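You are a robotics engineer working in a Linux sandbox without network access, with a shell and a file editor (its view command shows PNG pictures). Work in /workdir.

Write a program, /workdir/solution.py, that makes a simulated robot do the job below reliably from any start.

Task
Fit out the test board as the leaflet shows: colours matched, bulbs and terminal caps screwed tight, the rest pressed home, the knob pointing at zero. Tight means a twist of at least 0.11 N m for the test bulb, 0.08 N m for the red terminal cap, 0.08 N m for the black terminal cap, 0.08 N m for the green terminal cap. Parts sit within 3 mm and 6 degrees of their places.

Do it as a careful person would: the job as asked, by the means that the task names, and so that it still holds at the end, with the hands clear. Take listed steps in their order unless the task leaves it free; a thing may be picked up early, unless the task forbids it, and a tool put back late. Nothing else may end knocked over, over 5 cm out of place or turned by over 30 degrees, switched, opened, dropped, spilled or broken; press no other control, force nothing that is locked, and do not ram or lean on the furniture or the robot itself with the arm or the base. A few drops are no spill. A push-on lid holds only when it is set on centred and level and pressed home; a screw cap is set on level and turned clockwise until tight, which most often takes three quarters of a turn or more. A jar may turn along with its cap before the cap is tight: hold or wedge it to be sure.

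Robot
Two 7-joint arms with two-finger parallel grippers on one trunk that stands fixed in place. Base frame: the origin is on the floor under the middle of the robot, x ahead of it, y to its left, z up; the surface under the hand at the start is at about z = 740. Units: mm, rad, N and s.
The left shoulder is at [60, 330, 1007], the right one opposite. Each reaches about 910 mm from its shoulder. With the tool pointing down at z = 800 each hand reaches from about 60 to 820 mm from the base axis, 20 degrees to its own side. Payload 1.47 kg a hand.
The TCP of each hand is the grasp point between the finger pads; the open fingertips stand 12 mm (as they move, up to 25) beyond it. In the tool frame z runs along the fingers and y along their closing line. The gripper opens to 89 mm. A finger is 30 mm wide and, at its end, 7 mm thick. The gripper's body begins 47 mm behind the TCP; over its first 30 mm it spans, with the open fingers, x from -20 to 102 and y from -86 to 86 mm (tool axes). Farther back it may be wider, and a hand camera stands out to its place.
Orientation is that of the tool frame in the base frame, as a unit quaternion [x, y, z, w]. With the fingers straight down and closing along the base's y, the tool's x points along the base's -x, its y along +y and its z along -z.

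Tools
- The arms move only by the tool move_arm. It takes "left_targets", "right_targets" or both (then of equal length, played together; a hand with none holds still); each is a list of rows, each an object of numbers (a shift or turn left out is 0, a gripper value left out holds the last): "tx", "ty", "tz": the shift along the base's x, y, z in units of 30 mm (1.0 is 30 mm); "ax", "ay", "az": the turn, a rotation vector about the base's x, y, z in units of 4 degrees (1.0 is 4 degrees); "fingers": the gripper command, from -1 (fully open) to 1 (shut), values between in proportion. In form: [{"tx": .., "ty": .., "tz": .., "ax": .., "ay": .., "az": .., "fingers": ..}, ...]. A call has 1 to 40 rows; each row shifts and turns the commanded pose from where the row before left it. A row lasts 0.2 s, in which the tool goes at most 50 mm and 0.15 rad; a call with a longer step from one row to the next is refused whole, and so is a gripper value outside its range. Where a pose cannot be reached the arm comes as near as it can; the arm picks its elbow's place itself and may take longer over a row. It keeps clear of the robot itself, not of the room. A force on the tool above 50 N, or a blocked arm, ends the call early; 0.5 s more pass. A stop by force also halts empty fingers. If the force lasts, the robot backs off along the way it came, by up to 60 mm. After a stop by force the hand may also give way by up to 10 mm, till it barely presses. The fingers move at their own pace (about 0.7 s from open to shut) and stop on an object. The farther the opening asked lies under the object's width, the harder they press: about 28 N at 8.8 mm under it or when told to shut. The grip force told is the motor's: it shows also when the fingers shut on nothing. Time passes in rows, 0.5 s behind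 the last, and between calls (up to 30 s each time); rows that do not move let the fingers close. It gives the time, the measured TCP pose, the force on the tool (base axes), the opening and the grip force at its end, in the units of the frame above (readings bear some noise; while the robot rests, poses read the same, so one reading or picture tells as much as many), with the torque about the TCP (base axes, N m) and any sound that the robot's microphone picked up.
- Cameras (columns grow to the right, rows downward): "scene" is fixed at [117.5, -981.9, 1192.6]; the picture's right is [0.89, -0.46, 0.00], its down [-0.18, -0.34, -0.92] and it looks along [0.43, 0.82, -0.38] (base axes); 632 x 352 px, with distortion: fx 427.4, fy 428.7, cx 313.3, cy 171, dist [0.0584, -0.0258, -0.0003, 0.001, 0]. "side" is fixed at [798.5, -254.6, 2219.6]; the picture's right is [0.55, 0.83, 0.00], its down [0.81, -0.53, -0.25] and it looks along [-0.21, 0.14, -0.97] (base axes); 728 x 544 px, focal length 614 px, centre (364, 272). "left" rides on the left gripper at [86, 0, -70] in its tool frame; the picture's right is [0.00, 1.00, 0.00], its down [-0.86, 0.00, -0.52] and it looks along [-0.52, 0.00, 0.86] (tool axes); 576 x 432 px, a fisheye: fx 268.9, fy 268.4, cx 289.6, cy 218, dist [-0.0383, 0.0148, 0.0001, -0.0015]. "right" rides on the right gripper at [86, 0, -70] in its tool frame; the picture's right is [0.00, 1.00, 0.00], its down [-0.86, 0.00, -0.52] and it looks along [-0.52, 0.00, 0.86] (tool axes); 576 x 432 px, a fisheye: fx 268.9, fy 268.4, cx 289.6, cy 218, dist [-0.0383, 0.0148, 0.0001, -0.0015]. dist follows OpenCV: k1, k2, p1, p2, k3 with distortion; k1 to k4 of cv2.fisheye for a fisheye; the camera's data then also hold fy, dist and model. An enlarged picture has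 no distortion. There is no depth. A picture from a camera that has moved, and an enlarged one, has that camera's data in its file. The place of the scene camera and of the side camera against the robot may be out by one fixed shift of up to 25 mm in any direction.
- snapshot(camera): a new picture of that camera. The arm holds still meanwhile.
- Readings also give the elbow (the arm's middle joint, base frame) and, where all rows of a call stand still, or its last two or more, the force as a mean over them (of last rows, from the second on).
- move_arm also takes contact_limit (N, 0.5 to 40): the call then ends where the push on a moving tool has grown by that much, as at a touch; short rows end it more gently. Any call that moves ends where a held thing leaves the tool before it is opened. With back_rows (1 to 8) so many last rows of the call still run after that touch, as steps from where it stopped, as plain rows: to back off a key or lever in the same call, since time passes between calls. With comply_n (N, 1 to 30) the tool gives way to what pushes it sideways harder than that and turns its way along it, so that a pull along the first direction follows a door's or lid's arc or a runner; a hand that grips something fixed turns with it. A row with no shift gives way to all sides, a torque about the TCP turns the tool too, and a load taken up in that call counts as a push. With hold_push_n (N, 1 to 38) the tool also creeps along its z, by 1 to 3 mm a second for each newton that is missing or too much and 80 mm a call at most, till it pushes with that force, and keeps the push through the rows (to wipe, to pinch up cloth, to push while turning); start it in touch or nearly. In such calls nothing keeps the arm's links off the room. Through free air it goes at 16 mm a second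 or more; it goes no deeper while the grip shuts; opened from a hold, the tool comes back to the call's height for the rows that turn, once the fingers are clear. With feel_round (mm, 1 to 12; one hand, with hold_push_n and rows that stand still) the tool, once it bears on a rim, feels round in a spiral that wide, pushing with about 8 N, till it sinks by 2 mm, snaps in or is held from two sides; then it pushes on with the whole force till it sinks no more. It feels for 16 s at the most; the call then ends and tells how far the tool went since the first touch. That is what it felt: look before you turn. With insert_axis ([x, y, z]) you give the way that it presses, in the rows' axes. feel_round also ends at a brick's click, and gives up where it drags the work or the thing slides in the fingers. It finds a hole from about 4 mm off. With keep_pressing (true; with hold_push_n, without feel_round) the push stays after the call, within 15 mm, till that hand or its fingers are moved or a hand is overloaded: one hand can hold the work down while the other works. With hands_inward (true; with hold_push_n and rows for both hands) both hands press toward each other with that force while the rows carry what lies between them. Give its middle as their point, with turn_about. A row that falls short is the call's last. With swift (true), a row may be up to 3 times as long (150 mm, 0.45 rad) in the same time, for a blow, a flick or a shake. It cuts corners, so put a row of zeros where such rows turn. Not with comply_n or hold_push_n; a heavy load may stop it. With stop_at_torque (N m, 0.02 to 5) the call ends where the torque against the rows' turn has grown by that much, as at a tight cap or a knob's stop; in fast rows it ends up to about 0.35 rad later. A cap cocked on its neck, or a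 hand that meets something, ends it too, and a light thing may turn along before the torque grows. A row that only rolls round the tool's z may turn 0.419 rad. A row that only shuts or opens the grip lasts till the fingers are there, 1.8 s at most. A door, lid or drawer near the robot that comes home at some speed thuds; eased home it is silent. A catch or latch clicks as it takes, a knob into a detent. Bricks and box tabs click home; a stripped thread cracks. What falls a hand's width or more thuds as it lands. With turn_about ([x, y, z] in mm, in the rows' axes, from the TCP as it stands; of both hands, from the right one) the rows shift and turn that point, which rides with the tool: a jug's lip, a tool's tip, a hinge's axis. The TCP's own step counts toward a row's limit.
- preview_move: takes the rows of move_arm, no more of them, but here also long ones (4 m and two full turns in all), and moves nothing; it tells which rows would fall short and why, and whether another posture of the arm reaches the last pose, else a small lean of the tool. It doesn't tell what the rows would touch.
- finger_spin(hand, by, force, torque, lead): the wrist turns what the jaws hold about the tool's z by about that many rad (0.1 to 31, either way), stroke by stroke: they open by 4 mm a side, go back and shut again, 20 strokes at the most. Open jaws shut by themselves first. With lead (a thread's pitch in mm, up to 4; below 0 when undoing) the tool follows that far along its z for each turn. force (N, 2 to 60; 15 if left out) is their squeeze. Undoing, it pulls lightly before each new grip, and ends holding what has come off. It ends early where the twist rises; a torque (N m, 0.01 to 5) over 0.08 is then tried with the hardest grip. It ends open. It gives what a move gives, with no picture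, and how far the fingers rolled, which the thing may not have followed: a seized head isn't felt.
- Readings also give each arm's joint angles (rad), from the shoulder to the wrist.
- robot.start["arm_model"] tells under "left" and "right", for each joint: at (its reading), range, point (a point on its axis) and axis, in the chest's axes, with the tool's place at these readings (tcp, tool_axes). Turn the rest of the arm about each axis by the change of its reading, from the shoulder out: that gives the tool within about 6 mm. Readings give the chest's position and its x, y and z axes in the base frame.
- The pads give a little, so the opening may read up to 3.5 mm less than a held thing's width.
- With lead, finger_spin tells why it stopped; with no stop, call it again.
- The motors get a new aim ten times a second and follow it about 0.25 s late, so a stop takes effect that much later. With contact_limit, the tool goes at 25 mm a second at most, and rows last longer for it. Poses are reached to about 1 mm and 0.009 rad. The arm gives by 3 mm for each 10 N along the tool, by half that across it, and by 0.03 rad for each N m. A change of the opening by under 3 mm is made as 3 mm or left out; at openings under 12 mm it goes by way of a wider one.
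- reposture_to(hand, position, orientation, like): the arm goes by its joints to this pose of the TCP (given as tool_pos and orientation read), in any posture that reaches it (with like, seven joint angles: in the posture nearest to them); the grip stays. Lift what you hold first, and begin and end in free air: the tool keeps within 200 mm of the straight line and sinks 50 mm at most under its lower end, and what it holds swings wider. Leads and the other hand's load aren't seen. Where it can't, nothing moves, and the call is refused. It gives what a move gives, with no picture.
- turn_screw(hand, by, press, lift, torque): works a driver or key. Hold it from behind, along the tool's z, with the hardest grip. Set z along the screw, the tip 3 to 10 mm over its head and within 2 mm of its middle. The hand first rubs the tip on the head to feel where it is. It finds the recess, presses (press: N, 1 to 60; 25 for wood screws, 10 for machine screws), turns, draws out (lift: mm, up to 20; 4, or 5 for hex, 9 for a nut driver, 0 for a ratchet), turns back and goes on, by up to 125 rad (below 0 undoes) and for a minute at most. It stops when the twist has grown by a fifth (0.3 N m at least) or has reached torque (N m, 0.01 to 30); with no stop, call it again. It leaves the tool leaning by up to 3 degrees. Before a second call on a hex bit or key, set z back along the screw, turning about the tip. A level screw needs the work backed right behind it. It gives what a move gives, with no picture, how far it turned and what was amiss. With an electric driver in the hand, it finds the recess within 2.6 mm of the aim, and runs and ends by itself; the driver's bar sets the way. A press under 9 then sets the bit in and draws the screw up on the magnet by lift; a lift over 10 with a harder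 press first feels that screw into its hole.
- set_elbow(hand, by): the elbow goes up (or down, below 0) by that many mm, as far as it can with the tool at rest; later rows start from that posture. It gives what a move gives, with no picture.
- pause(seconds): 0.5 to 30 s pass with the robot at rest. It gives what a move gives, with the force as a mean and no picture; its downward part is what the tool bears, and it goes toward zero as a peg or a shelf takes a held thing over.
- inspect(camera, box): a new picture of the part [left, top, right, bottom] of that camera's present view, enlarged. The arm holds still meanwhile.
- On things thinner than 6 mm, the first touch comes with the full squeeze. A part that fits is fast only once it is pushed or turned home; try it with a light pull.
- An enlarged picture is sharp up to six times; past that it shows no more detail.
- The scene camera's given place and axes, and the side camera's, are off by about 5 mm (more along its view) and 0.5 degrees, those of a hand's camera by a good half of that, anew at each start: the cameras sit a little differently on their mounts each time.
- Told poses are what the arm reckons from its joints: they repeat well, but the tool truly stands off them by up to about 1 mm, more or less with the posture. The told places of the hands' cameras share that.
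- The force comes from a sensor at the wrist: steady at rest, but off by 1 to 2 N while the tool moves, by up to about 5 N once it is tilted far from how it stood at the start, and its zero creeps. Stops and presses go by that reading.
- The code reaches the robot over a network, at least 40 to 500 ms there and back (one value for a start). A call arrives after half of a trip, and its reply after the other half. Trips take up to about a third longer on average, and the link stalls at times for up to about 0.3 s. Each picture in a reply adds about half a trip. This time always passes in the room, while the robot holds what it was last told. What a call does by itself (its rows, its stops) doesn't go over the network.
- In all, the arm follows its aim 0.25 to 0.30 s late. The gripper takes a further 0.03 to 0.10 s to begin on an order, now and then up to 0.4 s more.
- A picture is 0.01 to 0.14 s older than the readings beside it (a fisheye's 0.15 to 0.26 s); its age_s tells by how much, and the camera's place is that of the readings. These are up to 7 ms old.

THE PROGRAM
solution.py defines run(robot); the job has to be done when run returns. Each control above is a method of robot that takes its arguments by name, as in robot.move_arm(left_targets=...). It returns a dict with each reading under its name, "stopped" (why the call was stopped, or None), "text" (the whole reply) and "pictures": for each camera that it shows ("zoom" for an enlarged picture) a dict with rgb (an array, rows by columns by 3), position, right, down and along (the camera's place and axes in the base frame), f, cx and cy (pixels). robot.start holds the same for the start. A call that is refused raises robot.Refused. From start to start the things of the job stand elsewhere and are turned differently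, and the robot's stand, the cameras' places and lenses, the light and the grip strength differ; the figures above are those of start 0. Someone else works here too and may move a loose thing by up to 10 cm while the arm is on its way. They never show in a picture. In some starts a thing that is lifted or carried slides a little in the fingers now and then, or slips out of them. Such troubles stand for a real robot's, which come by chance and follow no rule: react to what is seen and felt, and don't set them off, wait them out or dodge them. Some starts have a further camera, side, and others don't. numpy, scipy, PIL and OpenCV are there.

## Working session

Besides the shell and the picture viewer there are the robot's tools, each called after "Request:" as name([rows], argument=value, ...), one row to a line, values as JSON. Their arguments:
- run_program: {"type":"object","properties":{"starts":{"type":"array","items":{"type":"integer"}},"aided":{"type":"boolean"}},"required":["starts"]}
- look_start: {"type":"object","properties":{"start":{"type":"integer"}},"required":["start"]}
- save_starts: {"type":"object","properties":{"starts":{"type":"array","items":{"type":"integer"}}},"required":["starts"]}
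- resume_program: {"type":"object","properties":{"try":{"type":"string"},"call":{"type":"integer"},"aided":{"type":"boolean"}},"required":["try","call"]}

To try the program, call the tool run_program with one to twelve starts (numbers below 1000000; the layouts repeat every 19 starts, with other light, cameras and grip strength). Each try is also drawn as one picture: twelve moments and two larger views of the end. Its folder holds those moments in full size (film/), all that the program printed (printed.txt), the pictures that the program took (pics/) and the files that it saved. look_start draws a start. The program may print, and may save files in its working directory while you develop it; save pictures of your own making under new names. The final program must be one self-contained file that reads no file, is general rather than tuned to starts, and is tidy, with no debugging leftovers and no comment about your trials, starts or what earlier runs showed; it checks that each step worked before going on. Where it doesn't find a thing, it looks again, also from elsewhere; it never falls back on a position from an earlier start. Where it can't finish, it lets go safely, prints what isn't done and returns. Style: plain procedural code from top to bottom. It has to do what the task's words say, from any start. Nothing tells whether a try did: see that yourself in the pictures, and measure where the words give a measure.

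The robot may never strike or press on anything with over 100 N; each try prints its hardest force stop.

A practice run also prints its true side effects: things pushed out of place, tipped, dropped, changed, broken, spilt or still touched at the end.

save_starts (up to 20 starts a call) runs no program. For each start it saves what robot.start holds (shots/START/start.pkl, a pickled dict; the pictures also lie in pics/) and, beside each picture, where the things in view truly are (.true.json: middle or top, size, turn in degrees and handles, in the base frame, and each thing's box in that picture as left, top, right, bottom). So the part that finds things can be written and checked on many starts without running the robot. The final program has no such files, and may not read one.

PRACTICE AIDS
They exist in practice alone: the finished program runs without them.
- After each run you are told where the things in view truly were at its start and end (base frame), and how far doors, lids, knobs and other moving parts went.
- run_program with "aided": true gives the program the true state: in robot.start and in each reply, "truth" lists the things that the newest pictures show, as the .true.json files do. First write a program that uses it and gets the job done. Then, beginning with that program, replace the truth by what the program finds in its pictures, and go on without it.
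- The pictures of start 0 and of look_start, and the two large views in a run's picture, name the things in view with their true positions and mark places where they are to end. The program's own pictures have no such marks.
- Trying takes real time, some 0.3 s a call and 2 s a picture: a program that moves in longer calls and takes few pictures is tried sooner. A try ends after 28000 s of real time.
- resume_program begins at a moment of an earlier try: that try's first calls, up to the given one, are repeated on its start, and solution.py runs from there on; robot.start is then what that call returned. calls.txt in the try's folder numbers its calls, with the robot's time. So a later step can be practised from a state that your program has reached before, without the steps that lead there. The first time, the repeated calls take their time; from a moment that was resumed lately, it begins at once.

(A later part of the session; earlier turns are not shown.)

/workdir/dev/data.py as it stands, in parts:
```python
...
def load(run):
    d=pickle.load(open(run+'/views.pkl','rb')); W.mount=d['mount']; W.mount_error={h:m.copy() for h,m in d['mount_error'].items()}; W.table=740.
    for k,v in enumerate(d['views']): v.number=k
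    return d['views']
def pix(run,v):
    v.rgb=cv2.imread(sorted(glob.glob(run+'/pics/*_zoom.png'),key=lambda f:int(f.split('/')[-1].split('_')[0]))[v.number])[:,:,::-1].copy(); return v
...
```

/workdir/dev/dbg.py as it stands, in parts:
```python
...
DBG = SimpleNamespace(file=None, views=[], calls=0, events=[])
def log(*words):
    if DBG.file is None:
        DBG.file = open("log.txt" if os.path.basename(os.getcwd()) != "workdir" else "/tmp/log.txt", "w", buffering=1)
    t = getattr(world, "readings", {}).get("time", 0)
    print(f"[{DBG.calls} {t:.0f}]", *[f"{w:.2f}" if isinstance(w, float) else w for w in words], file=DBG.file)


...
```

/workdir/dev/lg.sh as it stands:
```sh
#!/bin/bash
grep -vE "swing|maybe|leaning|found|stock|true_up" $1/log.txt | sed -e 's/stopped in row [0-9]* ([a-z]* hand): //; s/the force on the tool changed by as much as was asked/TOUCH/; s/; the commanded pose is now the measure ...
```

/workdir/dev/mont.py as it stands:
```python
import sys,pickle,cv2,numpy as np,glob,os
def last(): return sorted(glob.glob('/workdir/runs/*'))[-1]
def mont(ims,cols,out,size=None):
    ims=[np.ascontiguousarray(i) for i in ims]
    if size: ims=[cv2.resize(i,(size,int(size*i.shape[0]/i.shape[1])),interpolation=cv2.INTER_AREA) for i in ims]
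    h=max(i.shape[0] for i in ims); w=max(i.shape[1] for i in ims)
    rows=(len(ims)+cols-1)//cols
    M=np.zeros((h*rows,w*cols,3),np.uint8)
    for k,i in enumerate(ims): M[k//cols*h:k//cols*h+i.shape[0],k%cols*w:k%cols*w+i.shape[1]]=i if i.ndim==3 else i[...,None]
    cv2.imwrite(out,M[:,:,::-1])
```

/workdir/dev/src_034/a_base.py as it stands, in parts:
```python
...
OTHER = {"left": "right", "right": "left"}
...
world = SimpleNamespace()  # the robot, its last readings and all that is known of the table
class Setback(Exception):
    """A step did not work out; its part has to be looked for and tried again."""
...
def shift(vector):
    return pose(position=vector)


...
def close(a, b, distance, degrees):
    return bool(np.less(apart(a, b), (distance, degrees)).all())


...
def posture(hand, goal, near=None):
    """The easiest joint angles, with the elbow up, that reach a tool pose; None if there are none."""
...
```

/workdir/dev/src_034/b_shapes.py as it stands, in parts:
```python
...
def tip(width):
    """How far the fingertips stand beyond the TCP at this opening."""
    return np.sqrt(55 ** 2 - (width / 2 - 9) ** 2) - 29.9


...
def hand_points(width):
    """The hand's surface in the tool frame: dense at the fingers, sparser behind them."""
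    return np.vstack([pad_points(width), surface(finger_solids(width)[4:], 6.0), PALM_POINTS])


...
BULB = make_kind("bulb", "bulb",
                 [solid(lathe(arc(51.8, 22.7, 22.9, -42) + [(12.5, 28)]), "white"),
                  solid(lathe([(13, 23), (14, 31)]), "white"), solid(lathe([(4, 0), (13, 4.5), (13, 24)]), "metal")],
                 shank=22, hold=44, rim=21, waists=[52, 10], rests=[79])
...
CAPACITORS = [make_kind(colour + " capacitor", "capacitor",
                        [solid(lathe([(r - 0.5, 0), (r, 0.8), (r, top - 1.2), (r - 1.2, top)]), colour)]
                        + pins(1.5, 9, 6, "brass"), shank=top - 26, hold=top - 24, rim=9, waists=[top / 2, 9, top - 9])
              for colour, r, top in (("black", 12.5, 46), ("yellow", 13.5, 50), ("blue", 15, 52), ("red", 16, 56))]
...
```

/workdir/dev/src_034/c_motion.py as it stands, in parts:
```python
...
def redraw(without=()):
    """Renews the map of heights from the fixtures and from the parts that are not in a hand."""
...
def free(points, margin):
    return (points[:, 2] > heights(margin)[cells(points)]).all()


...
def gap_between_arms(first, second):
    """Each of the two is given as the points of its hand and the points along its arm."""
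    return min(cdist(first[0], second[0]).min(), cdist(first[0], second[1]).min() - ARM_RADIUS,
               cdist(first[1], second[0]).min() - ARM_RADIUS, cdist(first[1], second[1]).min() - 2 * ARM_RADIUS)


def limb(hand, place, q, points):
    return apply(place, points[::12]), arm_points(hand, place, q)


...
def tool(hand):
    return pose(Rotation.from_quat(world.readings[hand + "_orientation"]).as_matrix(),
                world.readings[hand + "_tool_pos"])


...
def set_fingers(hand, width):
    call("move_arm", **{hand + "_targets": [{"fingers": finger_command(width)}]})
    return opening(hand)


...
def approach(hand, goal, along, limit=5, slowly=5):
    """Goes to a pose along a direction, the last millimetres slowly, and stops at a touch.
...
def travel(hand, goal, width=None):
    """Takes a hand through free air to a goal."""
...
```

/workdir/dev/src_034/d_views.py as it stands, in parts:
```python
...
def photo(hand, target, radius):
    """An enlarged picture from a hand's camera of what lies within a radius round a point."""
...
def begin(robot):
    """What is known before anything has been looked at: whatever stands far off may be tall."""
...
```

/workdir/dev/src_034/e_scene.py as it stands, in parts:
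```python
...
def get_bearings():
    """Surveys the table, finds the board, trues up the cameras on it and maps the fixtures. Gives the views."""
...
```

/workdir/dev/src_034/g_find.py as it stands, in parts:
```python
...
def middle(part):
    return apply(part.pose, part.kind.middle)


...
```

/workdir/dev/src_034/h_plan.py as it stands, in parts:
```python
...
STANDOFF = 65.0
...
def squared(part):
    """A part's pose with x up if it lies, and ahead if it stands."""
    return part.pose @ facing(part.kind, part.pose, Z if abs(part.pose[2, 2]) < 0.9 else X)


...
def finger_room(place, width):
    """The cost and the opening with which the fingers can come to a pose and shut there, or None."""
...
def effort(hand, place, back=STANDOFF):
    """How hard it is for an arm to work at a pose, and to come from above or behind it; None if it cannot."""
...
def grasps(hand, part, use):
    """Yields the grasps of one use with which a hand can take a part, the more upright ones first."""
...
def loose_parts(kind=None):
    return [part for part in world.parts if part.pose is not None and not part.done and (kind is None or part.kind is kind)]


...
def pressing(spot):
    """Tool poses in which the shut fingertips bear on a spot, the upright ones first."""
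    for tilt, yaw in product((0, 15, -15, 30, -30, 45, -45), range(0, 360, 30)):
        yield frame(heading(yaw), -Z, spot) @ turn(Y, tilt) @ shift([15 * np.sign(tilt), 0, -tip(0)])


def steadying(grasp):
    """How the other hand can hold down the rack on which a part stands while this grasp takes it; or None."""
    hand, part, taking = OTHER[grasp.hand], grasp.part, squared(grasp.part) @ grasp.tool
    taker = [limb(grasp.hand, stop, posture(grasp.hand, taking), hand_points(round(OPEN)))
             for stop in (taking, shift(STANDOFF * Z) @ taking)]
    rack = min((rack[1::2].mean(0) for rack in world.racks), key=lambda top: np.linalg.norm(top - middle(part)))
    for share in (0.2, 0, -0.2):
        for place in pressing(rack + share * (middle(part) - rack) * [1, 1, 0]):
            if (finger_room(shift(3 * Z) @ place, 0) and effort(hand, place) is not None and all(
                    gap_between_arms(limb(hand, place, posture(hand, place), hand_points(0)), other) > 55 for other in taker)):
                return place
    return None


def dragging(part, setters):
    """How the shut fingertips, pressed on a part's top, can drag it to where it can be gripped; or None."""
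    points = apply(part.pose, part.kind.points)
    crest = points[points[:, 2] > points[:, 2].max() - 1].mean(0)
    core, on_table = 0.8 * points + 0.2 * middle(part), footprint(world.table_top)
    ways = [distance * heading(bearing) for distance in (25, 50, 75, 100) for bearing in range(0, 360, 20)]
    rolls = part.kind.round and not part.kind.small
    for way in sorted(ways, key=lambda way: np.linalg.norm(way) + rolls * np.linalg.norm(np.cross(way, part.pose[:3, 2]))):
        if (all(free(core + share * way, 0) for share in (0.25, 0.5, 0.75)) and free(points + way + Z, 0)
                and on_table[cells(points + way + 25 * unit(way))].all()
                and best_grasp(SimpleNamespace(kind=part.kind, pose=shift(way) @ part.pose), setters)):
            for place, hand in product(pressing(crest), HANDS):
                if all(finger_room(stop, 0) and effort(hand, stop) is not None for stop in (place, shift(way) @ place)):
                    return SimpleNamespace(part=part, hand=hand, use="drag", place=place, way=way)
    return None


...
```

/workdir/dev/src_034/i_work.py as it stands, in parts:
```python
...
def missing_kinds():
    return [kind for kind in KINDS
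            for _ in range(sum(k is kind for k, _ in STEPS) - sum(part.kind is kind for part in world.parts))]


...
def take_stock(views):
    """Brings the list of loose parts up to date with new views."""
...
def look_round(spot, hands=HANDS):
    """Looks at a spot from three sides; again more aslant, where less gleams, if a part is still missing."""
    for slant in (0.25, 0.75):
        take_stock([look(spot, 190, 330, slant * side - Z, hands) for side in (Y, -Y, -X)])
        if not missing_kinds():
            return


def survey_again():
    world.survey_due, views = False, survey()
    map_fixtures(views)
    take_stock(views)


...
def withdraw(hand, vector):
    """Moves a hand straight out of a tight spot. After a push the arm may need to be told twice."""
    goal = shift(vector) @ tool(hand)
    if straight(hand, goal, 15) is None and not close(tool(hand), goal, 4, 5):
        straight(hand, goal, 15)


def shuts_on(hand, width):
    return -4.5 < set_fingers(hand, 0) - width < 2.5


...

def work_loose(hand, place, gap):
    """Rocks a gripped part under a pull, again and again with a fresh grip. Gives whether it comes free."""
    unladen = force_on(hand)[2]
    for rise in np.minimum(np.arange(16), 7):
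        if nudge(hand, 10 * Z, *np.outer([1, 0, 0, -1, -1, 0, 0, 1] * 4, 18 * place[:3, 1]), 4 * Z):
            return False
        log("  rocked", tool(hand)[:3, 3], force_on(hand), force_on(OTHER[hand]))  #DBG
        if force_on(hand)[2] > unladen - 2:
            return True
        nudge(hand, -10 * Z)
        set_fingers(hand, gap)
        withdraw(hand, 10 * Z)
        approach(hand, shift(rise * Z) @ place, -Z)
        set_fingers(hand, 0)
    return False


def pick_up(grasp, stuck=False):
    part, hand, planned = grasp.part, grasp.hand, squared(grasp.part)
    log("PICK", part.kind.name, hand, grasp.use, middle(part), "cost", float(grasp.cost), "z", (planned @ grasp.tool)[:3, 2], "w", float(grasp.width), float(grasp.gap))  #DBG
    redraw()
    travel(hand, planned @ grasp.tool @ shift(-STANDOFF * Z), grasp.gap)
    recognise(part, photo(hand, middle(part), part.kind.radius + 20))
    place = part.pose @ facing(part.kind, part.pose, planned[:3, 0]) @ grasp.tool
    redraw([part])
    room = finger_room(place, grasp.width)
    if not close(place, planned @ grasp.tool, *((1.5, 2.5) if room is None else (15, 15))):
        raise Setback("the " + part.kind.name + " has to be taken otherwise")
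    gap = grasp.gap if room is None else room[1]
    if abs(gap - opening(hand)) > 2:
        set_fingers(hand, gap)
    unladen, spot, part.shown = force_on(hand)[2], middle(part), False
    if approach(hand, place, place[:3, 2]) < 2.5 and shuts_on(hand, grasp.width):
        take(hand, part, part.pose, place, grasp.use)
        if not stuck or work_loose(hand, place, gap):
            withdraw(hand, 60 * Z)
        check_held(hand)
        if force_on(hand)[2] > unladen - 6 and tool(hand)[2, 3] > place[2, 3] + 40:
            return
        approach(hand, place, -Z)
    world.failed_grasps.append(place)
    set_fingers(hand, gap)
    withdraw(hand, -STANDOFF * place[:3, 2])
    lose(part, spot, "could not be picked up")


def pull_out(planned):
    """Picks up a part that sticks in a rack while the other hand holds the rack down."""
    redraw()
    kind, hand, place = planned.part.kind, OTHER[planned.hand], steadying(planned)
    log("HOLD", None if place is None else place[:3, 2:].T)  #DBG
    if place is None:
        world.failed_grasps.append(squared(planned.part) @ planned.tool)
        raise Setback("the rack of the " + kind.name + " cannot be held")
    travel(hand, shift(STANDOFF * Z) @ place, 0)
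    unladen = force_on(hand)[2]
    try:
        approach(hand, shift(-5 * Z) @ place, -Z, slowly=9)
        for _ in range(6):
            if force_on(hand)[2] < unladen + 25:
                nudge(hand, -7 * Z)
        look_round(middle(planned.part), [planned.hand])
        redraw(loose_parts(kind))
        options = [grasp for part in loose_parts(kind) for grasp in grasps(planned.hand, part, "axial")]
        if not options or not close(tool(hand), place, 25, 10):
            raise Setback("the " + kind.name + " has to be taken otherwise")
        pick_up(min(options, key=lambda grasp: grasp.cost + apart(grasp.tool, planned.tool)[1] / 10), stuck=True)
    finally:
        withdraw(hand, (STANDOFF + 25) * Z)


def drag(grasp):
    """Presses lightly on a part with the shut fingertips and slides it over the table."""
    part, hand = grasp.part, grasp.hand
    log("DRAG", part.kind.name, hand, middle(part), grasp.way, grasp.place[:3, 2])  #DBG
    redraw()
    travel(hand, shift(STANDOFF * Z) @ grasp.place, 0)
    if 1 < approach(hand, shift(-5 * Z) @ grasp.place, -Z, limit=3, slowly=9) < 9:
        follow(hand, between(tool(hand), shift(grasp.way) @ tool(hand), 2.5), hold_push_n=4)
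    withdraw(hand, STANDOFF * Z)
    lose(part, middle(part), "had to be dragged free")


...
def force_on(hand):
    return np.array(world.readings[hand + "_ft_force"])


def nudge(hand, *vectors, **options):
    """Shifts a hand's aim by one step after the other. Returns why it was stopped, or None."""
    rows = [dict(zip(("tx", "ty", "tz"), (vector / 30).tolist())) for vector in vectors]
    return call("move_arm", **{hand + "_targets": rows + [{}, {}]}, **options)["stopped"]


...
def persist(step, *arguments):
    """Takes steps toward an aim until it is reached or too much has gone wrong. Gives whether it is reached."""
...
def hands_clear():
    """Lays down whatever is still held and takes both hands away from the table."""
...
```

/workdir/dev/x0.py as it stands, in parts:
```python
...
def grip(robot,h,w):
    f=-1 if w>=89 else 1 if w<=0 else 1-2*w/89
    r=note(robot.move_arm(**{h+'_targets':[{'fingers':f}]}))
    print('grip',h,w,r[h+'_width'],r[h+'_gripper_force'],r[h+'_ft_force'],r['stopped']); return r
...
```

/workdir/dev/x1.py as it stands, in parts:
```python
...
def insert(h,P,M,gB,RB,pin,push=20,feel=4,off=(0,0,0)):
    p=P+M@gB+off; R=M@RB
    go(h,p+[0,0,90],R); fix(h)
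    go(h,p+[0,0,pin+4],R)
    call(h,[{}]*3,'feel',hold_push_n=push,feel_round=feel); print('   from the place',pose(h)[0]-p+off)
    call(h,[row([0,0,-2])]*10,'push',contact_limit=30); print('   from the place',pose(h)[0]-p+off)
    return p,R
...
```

```bash
cd /workdir; python3 - <<'E'
import re
p='dev/src/h_plan.py'; s=open(p).read()
old=s[s.index("def steadying(grasp):"):s.index("def dragging(")]
new='''def steadying(grasp):
    """How the other hand can hold down the rack on which a part stands while this grasp takes it; or None.

    The nearer to the part it bears, the less the rack can tip.
    """
    hand, part, taking = OTHER[grasp.hand], grasp.part, squared(grasp.part) @ grasp.tool
    taker = [limb(grasp.hand, stop, posture(grasp.hand, taking), hand_points(round(grasp.gap)))
             for stop in (taking, shift(STANDOFF * Z) @ taking)]
    rack = min((rack[1::2].mean(0) for rack in world.racks), key=lambda top: np.linalg.norm(top - middle(part)))
    for share in (0.5, 0.4, 0.3, 0.2, 0):
        for place in pressing(rack + share * (middle(part) - rack) * [1, 1, 0]):
            if (finger_room(shift(3 * Z) @ place, 0) and effort(hand, place) is not None and all(
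                    gap_between_arms(limb(hand, place, posture(hand, place), hand_points(0)), other) > 45 for other in taker)):
                return place
    return None


'''
s=s.replace(old,new); open(p,'w').write(s)
p='dev/src/i_work.py'; s=open(p).read()
old=s[s.index("def work_loose("):s.index("def pick_up(")]
new='''def work_loose(hand, place, gap):
    """Rocks a gripped part under a pull, again and again with a fresh grip. Gives whether it comes free."""
    unladen = force_on(hand)[2]
    for _ in range(20):
        if nudge(hand, 12 * Z, *np.outer([1, 0, 0, -1, -1, 0, 0, 1] * 4, 18 * place[:3, 1]), 4 * Z):
            return False
        log("  rocked", tool(hand)[:3, 3], force_on(hand), tool(OTHER[hand])[:3, 3], force_on(OTHER[hand]))  #DBG
        photo(OTHER[hand], place[:3, 3] - 35 * Z, 35)  #DBG
        if force_on(hand)[2] > unladen - 2:
            return True
        nudge(hand, -12 * Z)
        set_fingers(hand, gap)
        withdraw(hand, 10 * Z)
        if approach(hand, place, -Z) > 2.5 or not shuts_on(hand, world.held[hand].width):
            break
    return False


'''
s=s.replace(old,new)
old=s[s.index("def pull_out("):s.index("def drag(")]
new='''def fresh_grasp(old):
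    """The best grasp from the top, by the same hand, after a new look at a part."""
    look_round(middle(old.part), [old.hand])
    standing = list(filter(on_its_pins, loose_parts(old.part.kind)))
    redraw(standing)
    options = [grasp for part in standing for grasp in grasps(old.hand, part, "axial")]
    redraw()
    if not options:
        raise Setback("the " + old.part.kind.name + " has to be taken otherwise")
    return min(options, key=lambda grasp: grasp.cost)


def pull_out(planned):
    """Picks up a part that sticks in a rack while the other hand holds the rack down."""
    grasp = fresh_grasp(planned)
    hand, place = OTHER[grasp.hand], steadying(grasp)
    log("HOLD", None if place is None else place[:3, 2:].T, middle(grasp.part))  #DBG
    if place is None:
        world.failed_grasps.append(squared(grasp.part) @ grasp.tool)
        raise Setback("the rack of the " + grasp.part.kind.name + " cannot be held")
    travel(hand, shift(STANDOFF * Z) @ place, 0)
    unladen = force_on(hand)[2]
    try:
        approach(hand, shift(-5 * Z) @ place, -Z, slowly=9)
        for _ in range(8):
            if force_on(hand)[2] < unladen + 28:
                nudge(hand, -6 * Z)
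        if not close(tool(hand), place, 25, 10):
            raise Setback("the " + hand + " hand slid off the rack")
        pick_up(fresh_grasp(grasp), stuck=True)
    finally:
        withdraw(hand, (STANDOFF + 25) * Z)


'''
s=s.replace(old,new); open(p,'w').write(s)
E
cat > dev/e8.py <<'E'

def run(robot):
    begin(robot)
    take_stock(get_bearings())
    world.survey_due = bool(missing_kinds())
    persist(make_safe)
    hands_clear()
    survey_again()
    print([(p.kind.name, middle(p).round()) for p in loose_parts() if p.kind in (BULB, CAPACITORS[0])] if 0 else len(loose_parts()))
E
python3 dev/build.py dev/e8.py; cat dev/dry.py | head -80
```

```text
2355 lines
"""dry run of the whole job on saved scenes with a kinematic robot and perfect perception"""
import sys; sys.path.insert(0,'/workdir/dev')
from topview import *
from fake import Fake
import time
class F(Fake):
    verbose=False
    def move_arm(s,**k):
        r=super().move_arm(**k); r['text']=''
        if 'feel_round' in k:
            h=[h for h in S.HANDS if h+'_targets' in k][0]; s.put(h,S.shift(-(W.held[h].kind.entry+2)*S.Z)@s.pose(h)); r['text']='heard: snap'
        elif 'hold_push_n' in k: r['text']=''
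        return r
    def finger_spin(s,hand,**k): s.r=dict(s.r,text='rose to the torque'); s.n+=1; return s.r
def shuts_on(h,w): W.robot.r[h+'_width']=w; W.readings=W.robot.r; return True
S.shuts_on=shuts_on
S.refine=lambda kind,place,*a:(place,1.0)
S.aim_pointer=S.find_bore=lambda *a:a[-2]; S.examine=lambda p,v:(p.pose,1.0)
S.press_home=S.screw_tight=lambda *a:(True,0); S.turn_to_zero=lambda *a:True; S.find_pins=lambda k,p,*a:p; S.map_fixtures=lambda v:None
_drag=S.drag
def drag(g):
    g.part.pose=S.shift(g.way)@g.part.pose; _drag(g)
S.drag=drag
def sink(h,goal,*a): S.nudge(h,goal+2.5*S.Z-S.tool(h)[:3,3]); W.sounds=["snap"]
S.sink=sink
S.event=lambda *a,**k:None
for n in map(int,sys.argv[1:]):
    S.DBG.file=open(f'/tmp/dry{n}.txt','w',buffering=1)
    robot=F(n); S.begin(robot); load_scene(n); t=time.time(); truth_parts=list(W.parts)
    def stock(v):
        for p in truth_parts:
            if not any(p is q for q in W.parts) and p.pose is not None: W.parts.append(p)
        S.redraw()
    S.take_stock=stock
    for p in W.parts: p.fit=1.0
    bad=[]; S.persist(S.make_safe)
    while W.steps:
        if not S.persist(S.advance,W.steps[0][0]): bad.append(W.steps[0][0].name)
        W.steps.pop(0)
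    for h in S.HANDS: S.rest(h)
    print(n,'calls',robot.n,'time',round(robot.r['time']),'cpu',round(time.time()-t),bad,flush=True)
```

Request:
run_program(starts=[109,128,147,166])

```text
start 109: the program ran to its end; ended at 528 s after 258 calls; force stops 0; side effects: none; picture: runs/035_start109/film.png
truly, at the start (base frame, mm): test bulb middle [718.0, 431.0, 759.0], turned 6.0 degrees; test bulb middle [679.0, 300.0, 758.0], turned -49.0 degrees; fuse carrier middle [652.0, -396.0, 754.0], turned -126.0 degrees; fuse carrier middle [561.0, -314.0, 752.0], turned -115.0 degrees; black capacitor middle [661.0, 256.0, 776.0], turned -160.0 degrees; shorting link middle [518.0, 167.0, 746.0], turned -114.0 degrees; yellow capacitor middle [382.0, -159.0, 753.0], turned 72.0 degrees; shorting link middle [680.0, 175.0, 746.0], turned 110.0 degrees; blue capacitor middle [415.0, 161.0, 755.0], turned -151.0 degrees; shorting link middle [333.0, 246.0, 746.0], turned -36.0 degrees; red capacitor middle [358.0, 79.0, 756.0], turned -7.0 degrees; shorting link middle [395.0, 420.0, 746.0], turned -110.0 degrees; regulator knob middle [561.0, -407.0, 749.0], turned -61.0 degrees; orange lens middle [608.0, -517.0, 748.0], turned -158.0 degrees; green lens middle [472.0, -593.0, 748.0], turned 92.0 degrees; red terminal cap middle [476.0, -266.0, 749.0], turned 6.0 degrees
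truly, at the end (base frame, mm): test bulb middle [718.0, 431.0, 759.0], turned 6.0 degrees; test bulb middle [765.0, 285.0, 759.0], turned 138.0 degrees; fuse carrier middle [652.0, -396.0, 754.0], turned -126.0 degrees; fuse carrier middle [561.0, -314.0, 752.0], turned -115.0 degrees; black capacitor middle [350.0, -88.0, 753.0], turned -60.0 degrees; shorting link middle [518.0, 167.0, 746.0], turned -114.0 degrees; yellow capacitor middle [382.0, -159.0, 753.0], turned 72.0 degrees; shorting link middle [680.0, 175.0, 746.0], turned 110.0 degrees; blue capacitor middle [415.0, 161.0, 755.0], turned -151.0 degrees; shorting link middle [333.0, 246.0, 746.0], turned -36.0 degrees; red capacitor middle [358.0, 79.0, 756.0], turned -7.0 degrees; shorting link middle [395.0, 420.0, 746.0], turned -110.0 degrees; regulator knob middle [561.0, -407.0, 749.0], turned -61.0 degrees; orange lens middle [608.0, -517.0, 748.0], turned -158.0 degrees; green lens middle [472.0, -593.0, 748.0], turned 92.0 degrees; red terminal cap middle [476.0, -266.0, 749.0], turned 6.0 degrees
Setback: the rack of the black capacitor cannot be held
Setback: the black capacitor slipped out of the fingers
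Setback: the black capacitor had to be dragged free
18
cpu 135

start 128: the program ran to its end; ended at 369 s after 196 calls; force stops 0; side effects: none; picture: runs/035_start128/film.png
truly, at the start (base frame, mm): test bulb middle [718.0, 431.0, 759.0], turned 6.0 degrees; test bulb middle [679.0, 300.0, 758.0], turned -49.0 degrees; fuse carrier middle [652.0, -396.0, 754.0], turned -126.0 degrees; fuse carrier middle [561.0, -314.0, 752.0], turned -115.0 degrees; black capacitor middle [661.0, 256.0, 776.0], turned -160.0 degrees; shorting link middle [518.0, 167.0, 746.0], turned -114.0 degrees; yellow capacitor middle [382.0, -159.0, 753.0], turned 72.0 degrees; shorting link middle [680.0, 175.0, 746.0], turned 110.0 degrees; blue capacitor middle [415.0, 161.0, 755.0], turned -151.0 degrees; shorting link middle [333.0, 246.0, 746.0], turned -36.0 degrees; red capacitor middle [358.0, 79.0, 756.0], turned -7.0 degrees; shorting link middle [395.0, 420.0, 746.0], turned -110.0 degrees; regulator knob middle [561.0, -407.0, 749.0], turned -61.0 degrees; orange lens middle [608.0, -517.0, 748.0], turned -158.0 degrees; green lens middle [472.0, -593.0, 748.0], turned 92.0 degrees; red terminal cap middle [476.0, -266.0, 749.0], turned 6.0 degrees
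truly, at the end (base frame, mm): test bulb middle [718.0, 431.0, 759.0], turned 6.0 degrees; test bulb middle [701.0, 308.0, 759.0], turned -10.0 degrees; fuse carrier middle [652.0, -396.0, 754.0], turned -126.0 degrees; fuse carrier middle [561.0, -314.0, 752.0], turned -115.0 degrees; black capacitor middle [349.0, -2.0, 753.0], turned -30.0 degrees; shorting link middle [518.0, 167.0, 746.0], turned -114.0 degrees; yellow capacitor middle [382.0, -159.0, 753.0], turned 72.0 degrees; shorting link middle [680.0, 175.0, 746.0], turned 110.0 degrees; blue capacitor middle [415.0, 161.0, 755.0], turned -151.0 degrees; shorting link middle [333.0, 246.0, 746.0], turned -36.0 degrees; red capacitor middle [358.0, 79.0, 756.0], turned -7.0 degrees; shorting link middle [395.0, 420.0, 746.0], turned -110.0 degrees; regulator knob middle [561.0, -407.0, 749.0], turned -61.0 degrees; orange lens middle [608.0, -517.0, 748.0], turned -158.0 degrees; green lens middle [472.0, -593.0, 748.0], turned 92.0 degrees; red terminal cap middle [476.0, -266.0, 749.0], turned 6.0 degrees
18
cpu 109

start 147: the program ran to its end; ended at 436 s after 191 calls; force stops 0; side effects: none; picture: runs/035_start147/film.png
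truly, at the start (base frame, mm): test bulb middle [718.0, 431.0, 759.0], turned 6.0 degrees; test bulb middle [679.0, 300.0, 758.0], turned -49.0 degrees; fuse carrier middle [652.0, -396.0, 754.0], turned -126.0 degrees; fuse carrier middle [561.0, -314.0, 752.0], turned -115.0 degrees; black capacitor middle [661.0, 255.0, 776.0], turned -160.0 degrees; shorting link middle [518.0, 167.0, 746.0], turned -114.0 degrees; yellow capacitor middle [382.0, -159.0, 753.0], turned 72.0 degrees; shorting link middle [680.0, 175.0, 746.0], turned 110.0 degrees; blue capacitor middle [415.0, 161.0, 755.0], turned -151.0 degrees; shorting link middle [333.0, 246.0, 746.0], turned -36.0 degrees; red capacitor middle [358.0, 79.0, 756.0], turned -7.0 degrees; shorting link middle [395.0, 420.0, 746.0], turned -110.0 degrees; regulator knob middle [561.0, -407.0, 749.0], turned -61.0 degrees; orange lens middle [608.0, -517.0, 748.0], turned -158.0 degrees; green lens middle [472.0, -593.0, 748.0], turned 92.0 degrees; red terminal cap middle [476.0, -266.0, 749.0], turned 6.0 degrees
truly, at the end (base frame, mm): test bulb middle [718.0, 431.0, 759.0], turned 6.0 degrees; test bulb middle [725.0, 307.0, 759.0], turned -3.0 degrees; fuse carrier middle [652.0, -396.0, 754.0], turned -126.0 degrees; fuse carrier middle [561.0, -314.0, 752.0], turned -115.0 degrees; black capacitor middle [344.0, 20.0, 753.0], turned -153.0 degrees; shorting link middle [518.0, 167.0, 746.0], turned -114.0 degrees; yellow capacitor middle [382.0, -159.0, 753.0], turned 72.0 degrees; shorting link middle [680.0, 175.0, 746.0], turned 110.0 degrees; blue capacitor middle [415.0, 161.0, 755.0], turned -151.0 degrees; shorting link middle [333.0, 246.0, 746.0], turned -36.0 degrees; red capacitor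 middle [358.0, 79.0, 756.0], turned -7.0 degrees; shorting link middle [395.0, 420.0, 746.0], turned -110.0 degrees; regulator knob middle [561.0, -407.0, 749.0], turned -61.0 degrees; orange lens middle [608.0, -517.0, 748.0], turned -158.0 degrees; green lens middle [472.0, -593.0, 748.0], turned 92.0 degrees; red terminal cap middle [476.0, -266.0, 749.0], turned 6.0 degrees
Setback: the black capacitor is not held as it should be
Setback: the black capacitor is not where it was
18
cpu 109

start 166: the program ran to its end; ended at 377 s after 196 calls; force stops 0; side effects: none; picture: runs/035_start166/film.png
truly, at the start (base frame, mm): test bulb middle [718.0, 431.0, 759.0], turned 6.0 degrees; test bulb middle [679.0, 300.0, 758.0], turned -49.0 degrees; fuse carrier middle [652.0, -396.0, 754.0], turned -126.0 degrees; fuse carrier middle [561.0, -314.0, 752.0], turned -115.0 degrees; black capacitor middle [661.0, 256.0, 776.0], turned -160.0 degrees; shorting link middle [518.0, 167.0, 746.0], turned -114.0 degrees; yellow capacitor middle [382.0, -159.0, 753.0], turned 72.0 degrees; shorting link middle [680.0, 175.0, 746.0], turned 110.0 degrees; blue capacitor middle [415.0, 161.0, 755.0], turned -151.0 degrees; shorting link middle [333.0, 246.0, 746.0], turned -36.0 degrees; red capacitor middle [358.0, 79.0, 756.0], turned -7.0 degrees; shorting link middle [395.0, 420.0, 746.0], turned -110.0 degrees; regulator knob middle [561.0, -407.0, 749.0], turned -61.0 degrees; orange lens middle [608.0, -517.0, 748.0], turned -158.0 degrees; green lens middle [472.0, -593.0, 748.0], turned 92.0 degrees; red terminal cap middle [476.0, -266.0, 749.0], turned 6.0 degrees
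truly, at the end (base frame, mm): test bulb middle [718.0, 431.0, 759.0], turned 6.0 degrees; test bulb middle [716.0, 307.0, 759.0], turned -4.0 degrees; fuse carrier middle [652.0, -396.0, 754.0], turned -126.0 degrees; fuse carrier middle [561.0, -314.0, 752.0], turned -115.0 degrees; black capacitor middle [351.0, -18.0, 752.0], turned -30.0 degrees; shorting link middle [518.0, 167.0, 746.0], turned -114.0 degrees; yellow capacitor middle [382.0, -159.0, 753.0], turned 72.0 degrees; shorting link middle [680.0, 175.0, 746.0], turned 110.0 degrees; blue capacitor middle [415.0, 161.0, 755.0], turned -151.0 degrees; shorting link middle [333.0, 246.0, 746.0], turned -36.0 degrees; red capacitor middle [358.0, 79.0, 756.0], turned -7.0 degrees; shorting link middle [395.0, 420.0, 746.0], turned -110.0 degrees; regulator knob middle [561.0, -407.0, 749.0], turned -61.0 degrees; orange lens middle [608.0, -517.0, 748.0], turned -158.0 degrees; green lens middle [472.0, -593.0, 748.0], turned 92.0 degrees; red terminal cap middle [476.0, -266.0, 749.0], turned 6.0 degrees
18
cpu 111
```

```bash
cd /workdir; for s in 109 128 147 166; do echo == $s; bash dev/lg.sh runs/035_start$s | grep -vE "pins|bore|examine|cl5" | cut -c1-220; done
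```

```text
== 109
[50 71] table 298.00 1000.00 -654.00 552.00 leaflet [ 738.48 -178. 771.44 236. ] racks [array([519.65, 287.62, 284.56, 171.71]), array([ 703.71, -331.23, 104.21, 140.35])]
[70 110] table 296.00 996.00 -656.00 546.00 leaflet [ 736.04 -184. 763.89 232. ] racks [array([516.88, 283.34, 284.19, 168.72]), array([ 700.59, -335.06, 104.02, 139.66])]
[76 146] HOLD None [659.99 308.25 774.89]
[76 146] SETBACK the rack of the black capacitor cannot be held 
[82 163] HOLD [[ 0.35 0.61 -0.71]
 [542.19 282.59 783.85]] [659.99 308.25 774.89]
[97 189] PICK black capacitor left axial [662.6 321.94 774.73] cost 6.24 z [ 0.01 0. -1. ] w 24.90 38.90
[100 208] hover black capacitor fit 0.86 0.82 moved [-1.44 -0.61 0.16] [ 0.9 0.47 -89.76]
[103 222] rocked [659. 321.6 809.3] [ 3. 1.4 -18.1] [546.6 290.4 786. ] [ 0.1 0.6 27.5]
[110 240] rocked [658.6 324.5 808.1] [ 3.3 5. -18.7] [548.3 287.4 785.8] [ 0.8 -2.6 27.9]
[117 256] rocked [661.4 329.1 814.8] [ 2.9 7.4 -10. ] [550.7 285.6 785.4] [ 2.1 -4.3 27.9]
[125 275] rocked [660.4 329. 812.7] [ 2.8 7.5 -14.7] [552.1 284.7 785.6] [ 3.2 -4.5 27.6]
[133 292] left {} [662.1 304.1 815.3] F [0.2, -0.3, 0.0] w 0.00 the held thing left the tool
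[134 295] SETBACK the black capacitor slipped out of the fingers 
[141 304] DRAG black capacitor left [688.51 327.53 780.48] [-23.49 -8.55 0. ] [ 0. 0. -1.]
[144 321] left {cl3} [685.9 326. 834.4] F [-0.1, 0.2, 1.8] w 0.00 TOUCH
[145 324] left {push4} [662.8 317.6 828.5] F [0.1, 0.0, 0.3] w 0.00 
[146 326] SETBACK the black capacitor had to be dragged free 
[161 356] HOLD [[ 0.35 0.61 -0.71]
 [599.76 298.17 783.85]] [689.27 324.47 781.07]
[175 380] PICK black capacitor left axial [689.27 324.47 781.07] cost 6.77 z [-0.2 -0.05 -0.98] w 24.90 42.90
[178 390] hover black capacitor fit 0.80 0.76 moved [ 3.48 2.87 -0.47] [-17.85 -4.46 -86.26]
[182 405] rocked [699.8 329.5 827. ] [ 0.3 0.2 -0.1] [604.6 302.1 785.5] [-1.2 -2.8 26. ]
[186 412] PASS black capacitor left axial
[193 425] grip black capacitor left 2 fit 0.70 foot moved [ 4.25 -0.26 0.17] turned [ 0.02 5.04 -10.05] SLID
[199 436] grip black capacitor right 2 fit 0.62 foot moved [ 0.62 0.57 -0.35] turned [-10.37 0.16 -0.18] 
[200 436] grip black capacitor right 1 fit 1.05 foot moved [-0.02 0. 0.09] turned [-0. -0.54 -0. ] 
[200 436] PUT black capacitor right [366.02 -78.75 752.42] z [-0. -0. -1.]
[202 440] grip black capacitor right 1 fit 0.81 foot moved [-0.06 0. 0.13] turned [ 0. -0.73 -0. ] 
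[203 445] right {cl4} [361.3 -81.1 773.2] F [0.1, -0.2, 0.4] w 25.00 TOUCH
[258 528] table 296.00 994.00 -656.00 546.00 leaflet [ 735.97 -184. 764.33 234. ] racks [array([543.75, 315.59, 312.73, 221.54]), array([ 700.85, -335.63, 104.15, 140.49])]
== 128
[50 64] table 292.00 994.00 -650.00 544.00 leaflet [ 731.05 -182. 764.33 230. ] racks [array([516.39, 281.42, 284.52, 168.42]), array([ 696.88, -331.51, 100.53, 138.39])]
[70 101] table 296.00 994.00 -654.00 544.00 leaflet [ 734.03 -184. 763.51 232. ] racks [array([516.82, 282.61, 283.82, 168.61]), array([ 699.24, -334.06, 105.06, 139.65])]
[76 137] HOLD [[ 0.61 0.35 -0.71]
 [539.6 283.49 783.26]] [659.38 303.58 774.08]
[92 174] PICK black capacitor left axial [663.04 316.27 777.06] cost 6.87 z [ 0.05 0.03 -1. ] w 24.92 36.92
[95 190] hover black capacitor fit 0.87 0.78 moved [-0.68 -0.74 -0.12] [ 3.74 3.41 -91.56]
[98 203] rocked [659.1 315.9 817.8] [ 0.8 2.8 -22.4] [543.3 290.1 787.1] [-0.1 -3.7 31.2]
[105 220] rocked [658.1 316. 817.9] [ 1.2 2.6 -22.8] [543.5 291. 788.1] [-0.1 -3.3 32. ]
[112 236] rocked [658. 315.8 818.3] [ 1.1 2.6 -22.3] [543.5 291.4 787.8] [ 1.1 -2.7 31.7]
[119 251] rocked [661.9 314.6 824.2] [-0.2 0.3 -0.5] [544.1 290.7 784.2] [ 3.7 0.4 26.6]
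[123 258] PASS black capacitor left axial
[131 273] grip black capacitor left 2 fit 0.56 foot moved [ 2.15 0.12 -6.17] turned [ 0.12 7.18 -4.28] SLID
[137 284] grip black capacitor right 2 fit 0.78 foot moved [ 0.19 -0.18 -0.18] turned [-28.2 0.01 -0.03] 
[138 284] grip black capacitor right 1 fit 1.02 foot moved [-0.15 0. 0.13] turned [ 0. 0.07 -0. ] 
[138 284] PUT black capacitor right [359.25 12.02 751.91] z [-0. -0. -1.]
[141 291] grip black capacitor right 1 fit 0.92 foot moved [0.01 0. 0.43] turned [ 0. -0.06 0. ] 
[142 295] right {cl4} [359.8 12.9 773.4] F [-0.1, -0.2, 0.2] w 24.80 TOUCH
[196 368] table 294.00 994.00 -654.00 544.00 leaflet [ 733.5 -184. 763.19 232. ] racks [array([523.4 , 312.43, 304.21, 200.22]), array([ 699.84, -334.64, 103.36, 139.08])]
== 147
[50 85] table 294.00 998.00 -656.00 542.00 leaflet [ 733.26 -188. 767.36 228. ] racks [array([518.96, 281.19, 287.62, 173.35]), array([ 697.28, -338.59, 101.01, 138.09])]
[70 130] table 296.00 994.00 -654.00 544.00 leaflet [ 734.74 -184. 762.86 232. ] racks [array([516.91, 284.49, 287.62, 171.94]), array([ 699.71, -334.18, 105.06, 139.65])]
[76 168] HOLD [[ 0.35 0.61 -0.71]
 [542.09 285.43 783.76]] [659.37 317.83 774.58]
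[91 205] PICK black capacitor left axial [660.22 327.15 774.79] cost 3.08 z [ 0. 0. -1.] w 24.90 36.90
[94 235] hover black capacitor fit 0.84 0.82 moved [-1.22 -0.03 0.1 ] [ 0.46 0.13 -91.12]
[98 252] rocked [657.9 329.3 813.5] [ 2.9 1.5 -21. ] [548.5 291.3 789.3] [-2.8 -3.3 30.1]
[105 270] rocked [656.1 325.8 809.3] [ -1.4 -2.3 -18.8] [548.1 292.9 787. ] [-0.4 1.6 26.9]
[112 288] rocked [658.9 326.7 819.6] [-0.2 0.4 -0.1] [549.1 287.5 785.7] [-3.3 -7.9 28.7]
[116 296] PASS black capacitor left axial
[123 310] grip black capacitor left 2 fit 0.48 foot moved [10.83 -0.15 -6.7 ] turned [ 0.24 13.04 1.97] SLID
[123 310] SETBACK the black capacitor is not held as it should be 
[124 310] grip black capacitor left 1 fit 0.52 foot moved [ 5.29 0. -1.12] turned [-0. 5.49 0. ] SLID
[124 310] PUT black capacitor left [351.16 -5.34 748.96] z [ 0. -0. -1.]
[127 319] grip black capacitor left 1 fit 0.74 foot moved [ 4.92 0. -5.9 ] turned [-0. 7.24 -0. ] SLID
[128 325] left {cl4} [349.2 -2.5 789.9] F [-0.1, 0.0, 0.4] w 25.00 TOUCH
[130 328] PICK black capacitor left axial [350. -4. 767.37] cost 1.41 z [ 0.06 -0.07 -1. ] w 24.88 42.88
[133 332] hover black capacitor fit 0.84 0.09 moved [-1.24 -0.22 8.95] [175.74 -35.54 13.47]
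[133 332] SETBACK the black capacitor is not where it was 
[191 435] table 294.00 994.00 -656.00 544.00 leaflet [ 733.79 -176. 761.92 232. ] racks [array([521.45, 318.08, 305.82, 204.93]), array([ 700.53, -333.84, 103.16, 138.18])]
== 166
[50 64] table 292.00 996.00 -658.00 546.00 leaflet [ 739.52 -186. 761.24 234. ] racks [array([513.34, 285.13, 283.72, 169.26]), array([ 700.83, -337.29, 103.05, 137.87])]
[70 100] table 296.00 994.00 -654.00 546.00 leaflet [ 734.98 -182. 763.58 234. ] racks [array([516.49, 284.4 , 286.11, 169.65]), array([ 699.65, -332.41, 104.47, 137.29])]
[76 137] HOLD [[ 0.35 0.61 -0.71]
 [541.94 283.17 783.06]] [660.26 306.91 775.97]
[99 199] PICK black capacitor left axial [661.37 323.05 774.13] cost 6.15 z [ 0.01 0. -1. ] w 24.90 38.90
[102 216] hover black capacitor fit 0.78 0.99 moved [-0.94 -0.54 0.31] [ 0.27 0.62 -90.51]
[105 230] rocked [657.8 322.9 813. ] [ 4.9 1.3 -20.9] [547.3 290. 788.1] [-3.5 -1.3 29.6]
[112 246] rocked [661.4 329.6 816.4] [ 3.4 7.1 -7.1] [550.3 285.6 785.2] [-1. -5.8 27.4]
[120 263] rocked [660.9 322.1 819.2] [-0.4 0. -0.3] [548.1 288.6 785.2] [-1.1 -0.5 25.9]
[124 270] PASS black capacitor left axial
[131 283] grip black capacitor left 2 fit 0.62 foot moved [ 5.28 0.1 -2.14] turned [ 0.33 4.58 -0.04] SLID
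[137 293] grip black capacitor right 2 fit 0.71 foot moved [0.77 0.14 0.32] turned [62.07 0.28 -0.39] 
[138 293] grip black capacitor right 1 fit 0.91 foot moved [-0.02 0. -0. ] turned [ 0. -0.07 -0. ] 
[138 293] PUT black capacitor right [359.25 -1.98 751.72] z [-0. -0.01 -1. ]
[141 300] grip black capacitor right 1 fit 0.92 foot moved [-0.17 0. 0.22] turned [ 0. -0.06 0. ] 
[142 305] right {cl4} [358.3 -4.1 774.4] F [-0.2, -0.1, 0.6] w 24.80 TOUCH
[196 377] table 294.00 994.00 -654.00 546.00 leaflet [ 734.79 -182. 759.69 232. ] racks [array([523.82, 310.91, 318.3 , 235.79]), array([ 699.71, -334.08, 102.56, 138.82])]
```

```bash
cd /workdir; python3 - <<'E'
import sys; sys.path.insert(0,'/workdir/dev')
from data import *
import glob
ims=[]
for s,lo,hi in ((109,100,135),(128,95,121),(147,94,114),(166,102,122)):
    run=f'runs/035_start{s}'; V=load(run)
    row=[]
    for v in V:
        if lo<=v.call<=hi:
            print(s,v.call,v.hand,v.hands['left'][0][:3,0].round(2))
            row.append(cv2.resize(pix(run,v).rgb,(360,360)))
    row=(row+[np.zeros((360,360,3),np.uint8)]*5)[:5]
    ims+=row
mont(ims,5,'/workdir/pics/a.png')
E
```

```text
109 100 left [ 1.   -0.01  0.  ]
109 104 right [1.   0.01 0.01]
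109 111 right [ 1. -0. -0.]
109 118 right [1.   0.   0.02]
109 126 right [1.   0.   0.01]
128 95 left [0.98 0.21 0.05]
128 99 right [0.98 0.21 0.03]
128 106 right [0.98 0.21 0.03]
128 113 right [0.98 0.21 0.03]
128 120 right [0.98 0.2  0.04]
147 94 left [ 1. -0.  0.]
147 99 right [ 1.    0.01 -0.01]
147 106 right [ 1.    0.01 -0.01]
147 113 right [1.   0.   0.01]
166 102 left [1.   0.   0.01]
166 106 right [ 1.   -0.   -0.01]
166 113 right [ 1.   -0.    0.01]
166 121 right [ 1. -0.  0.]
```

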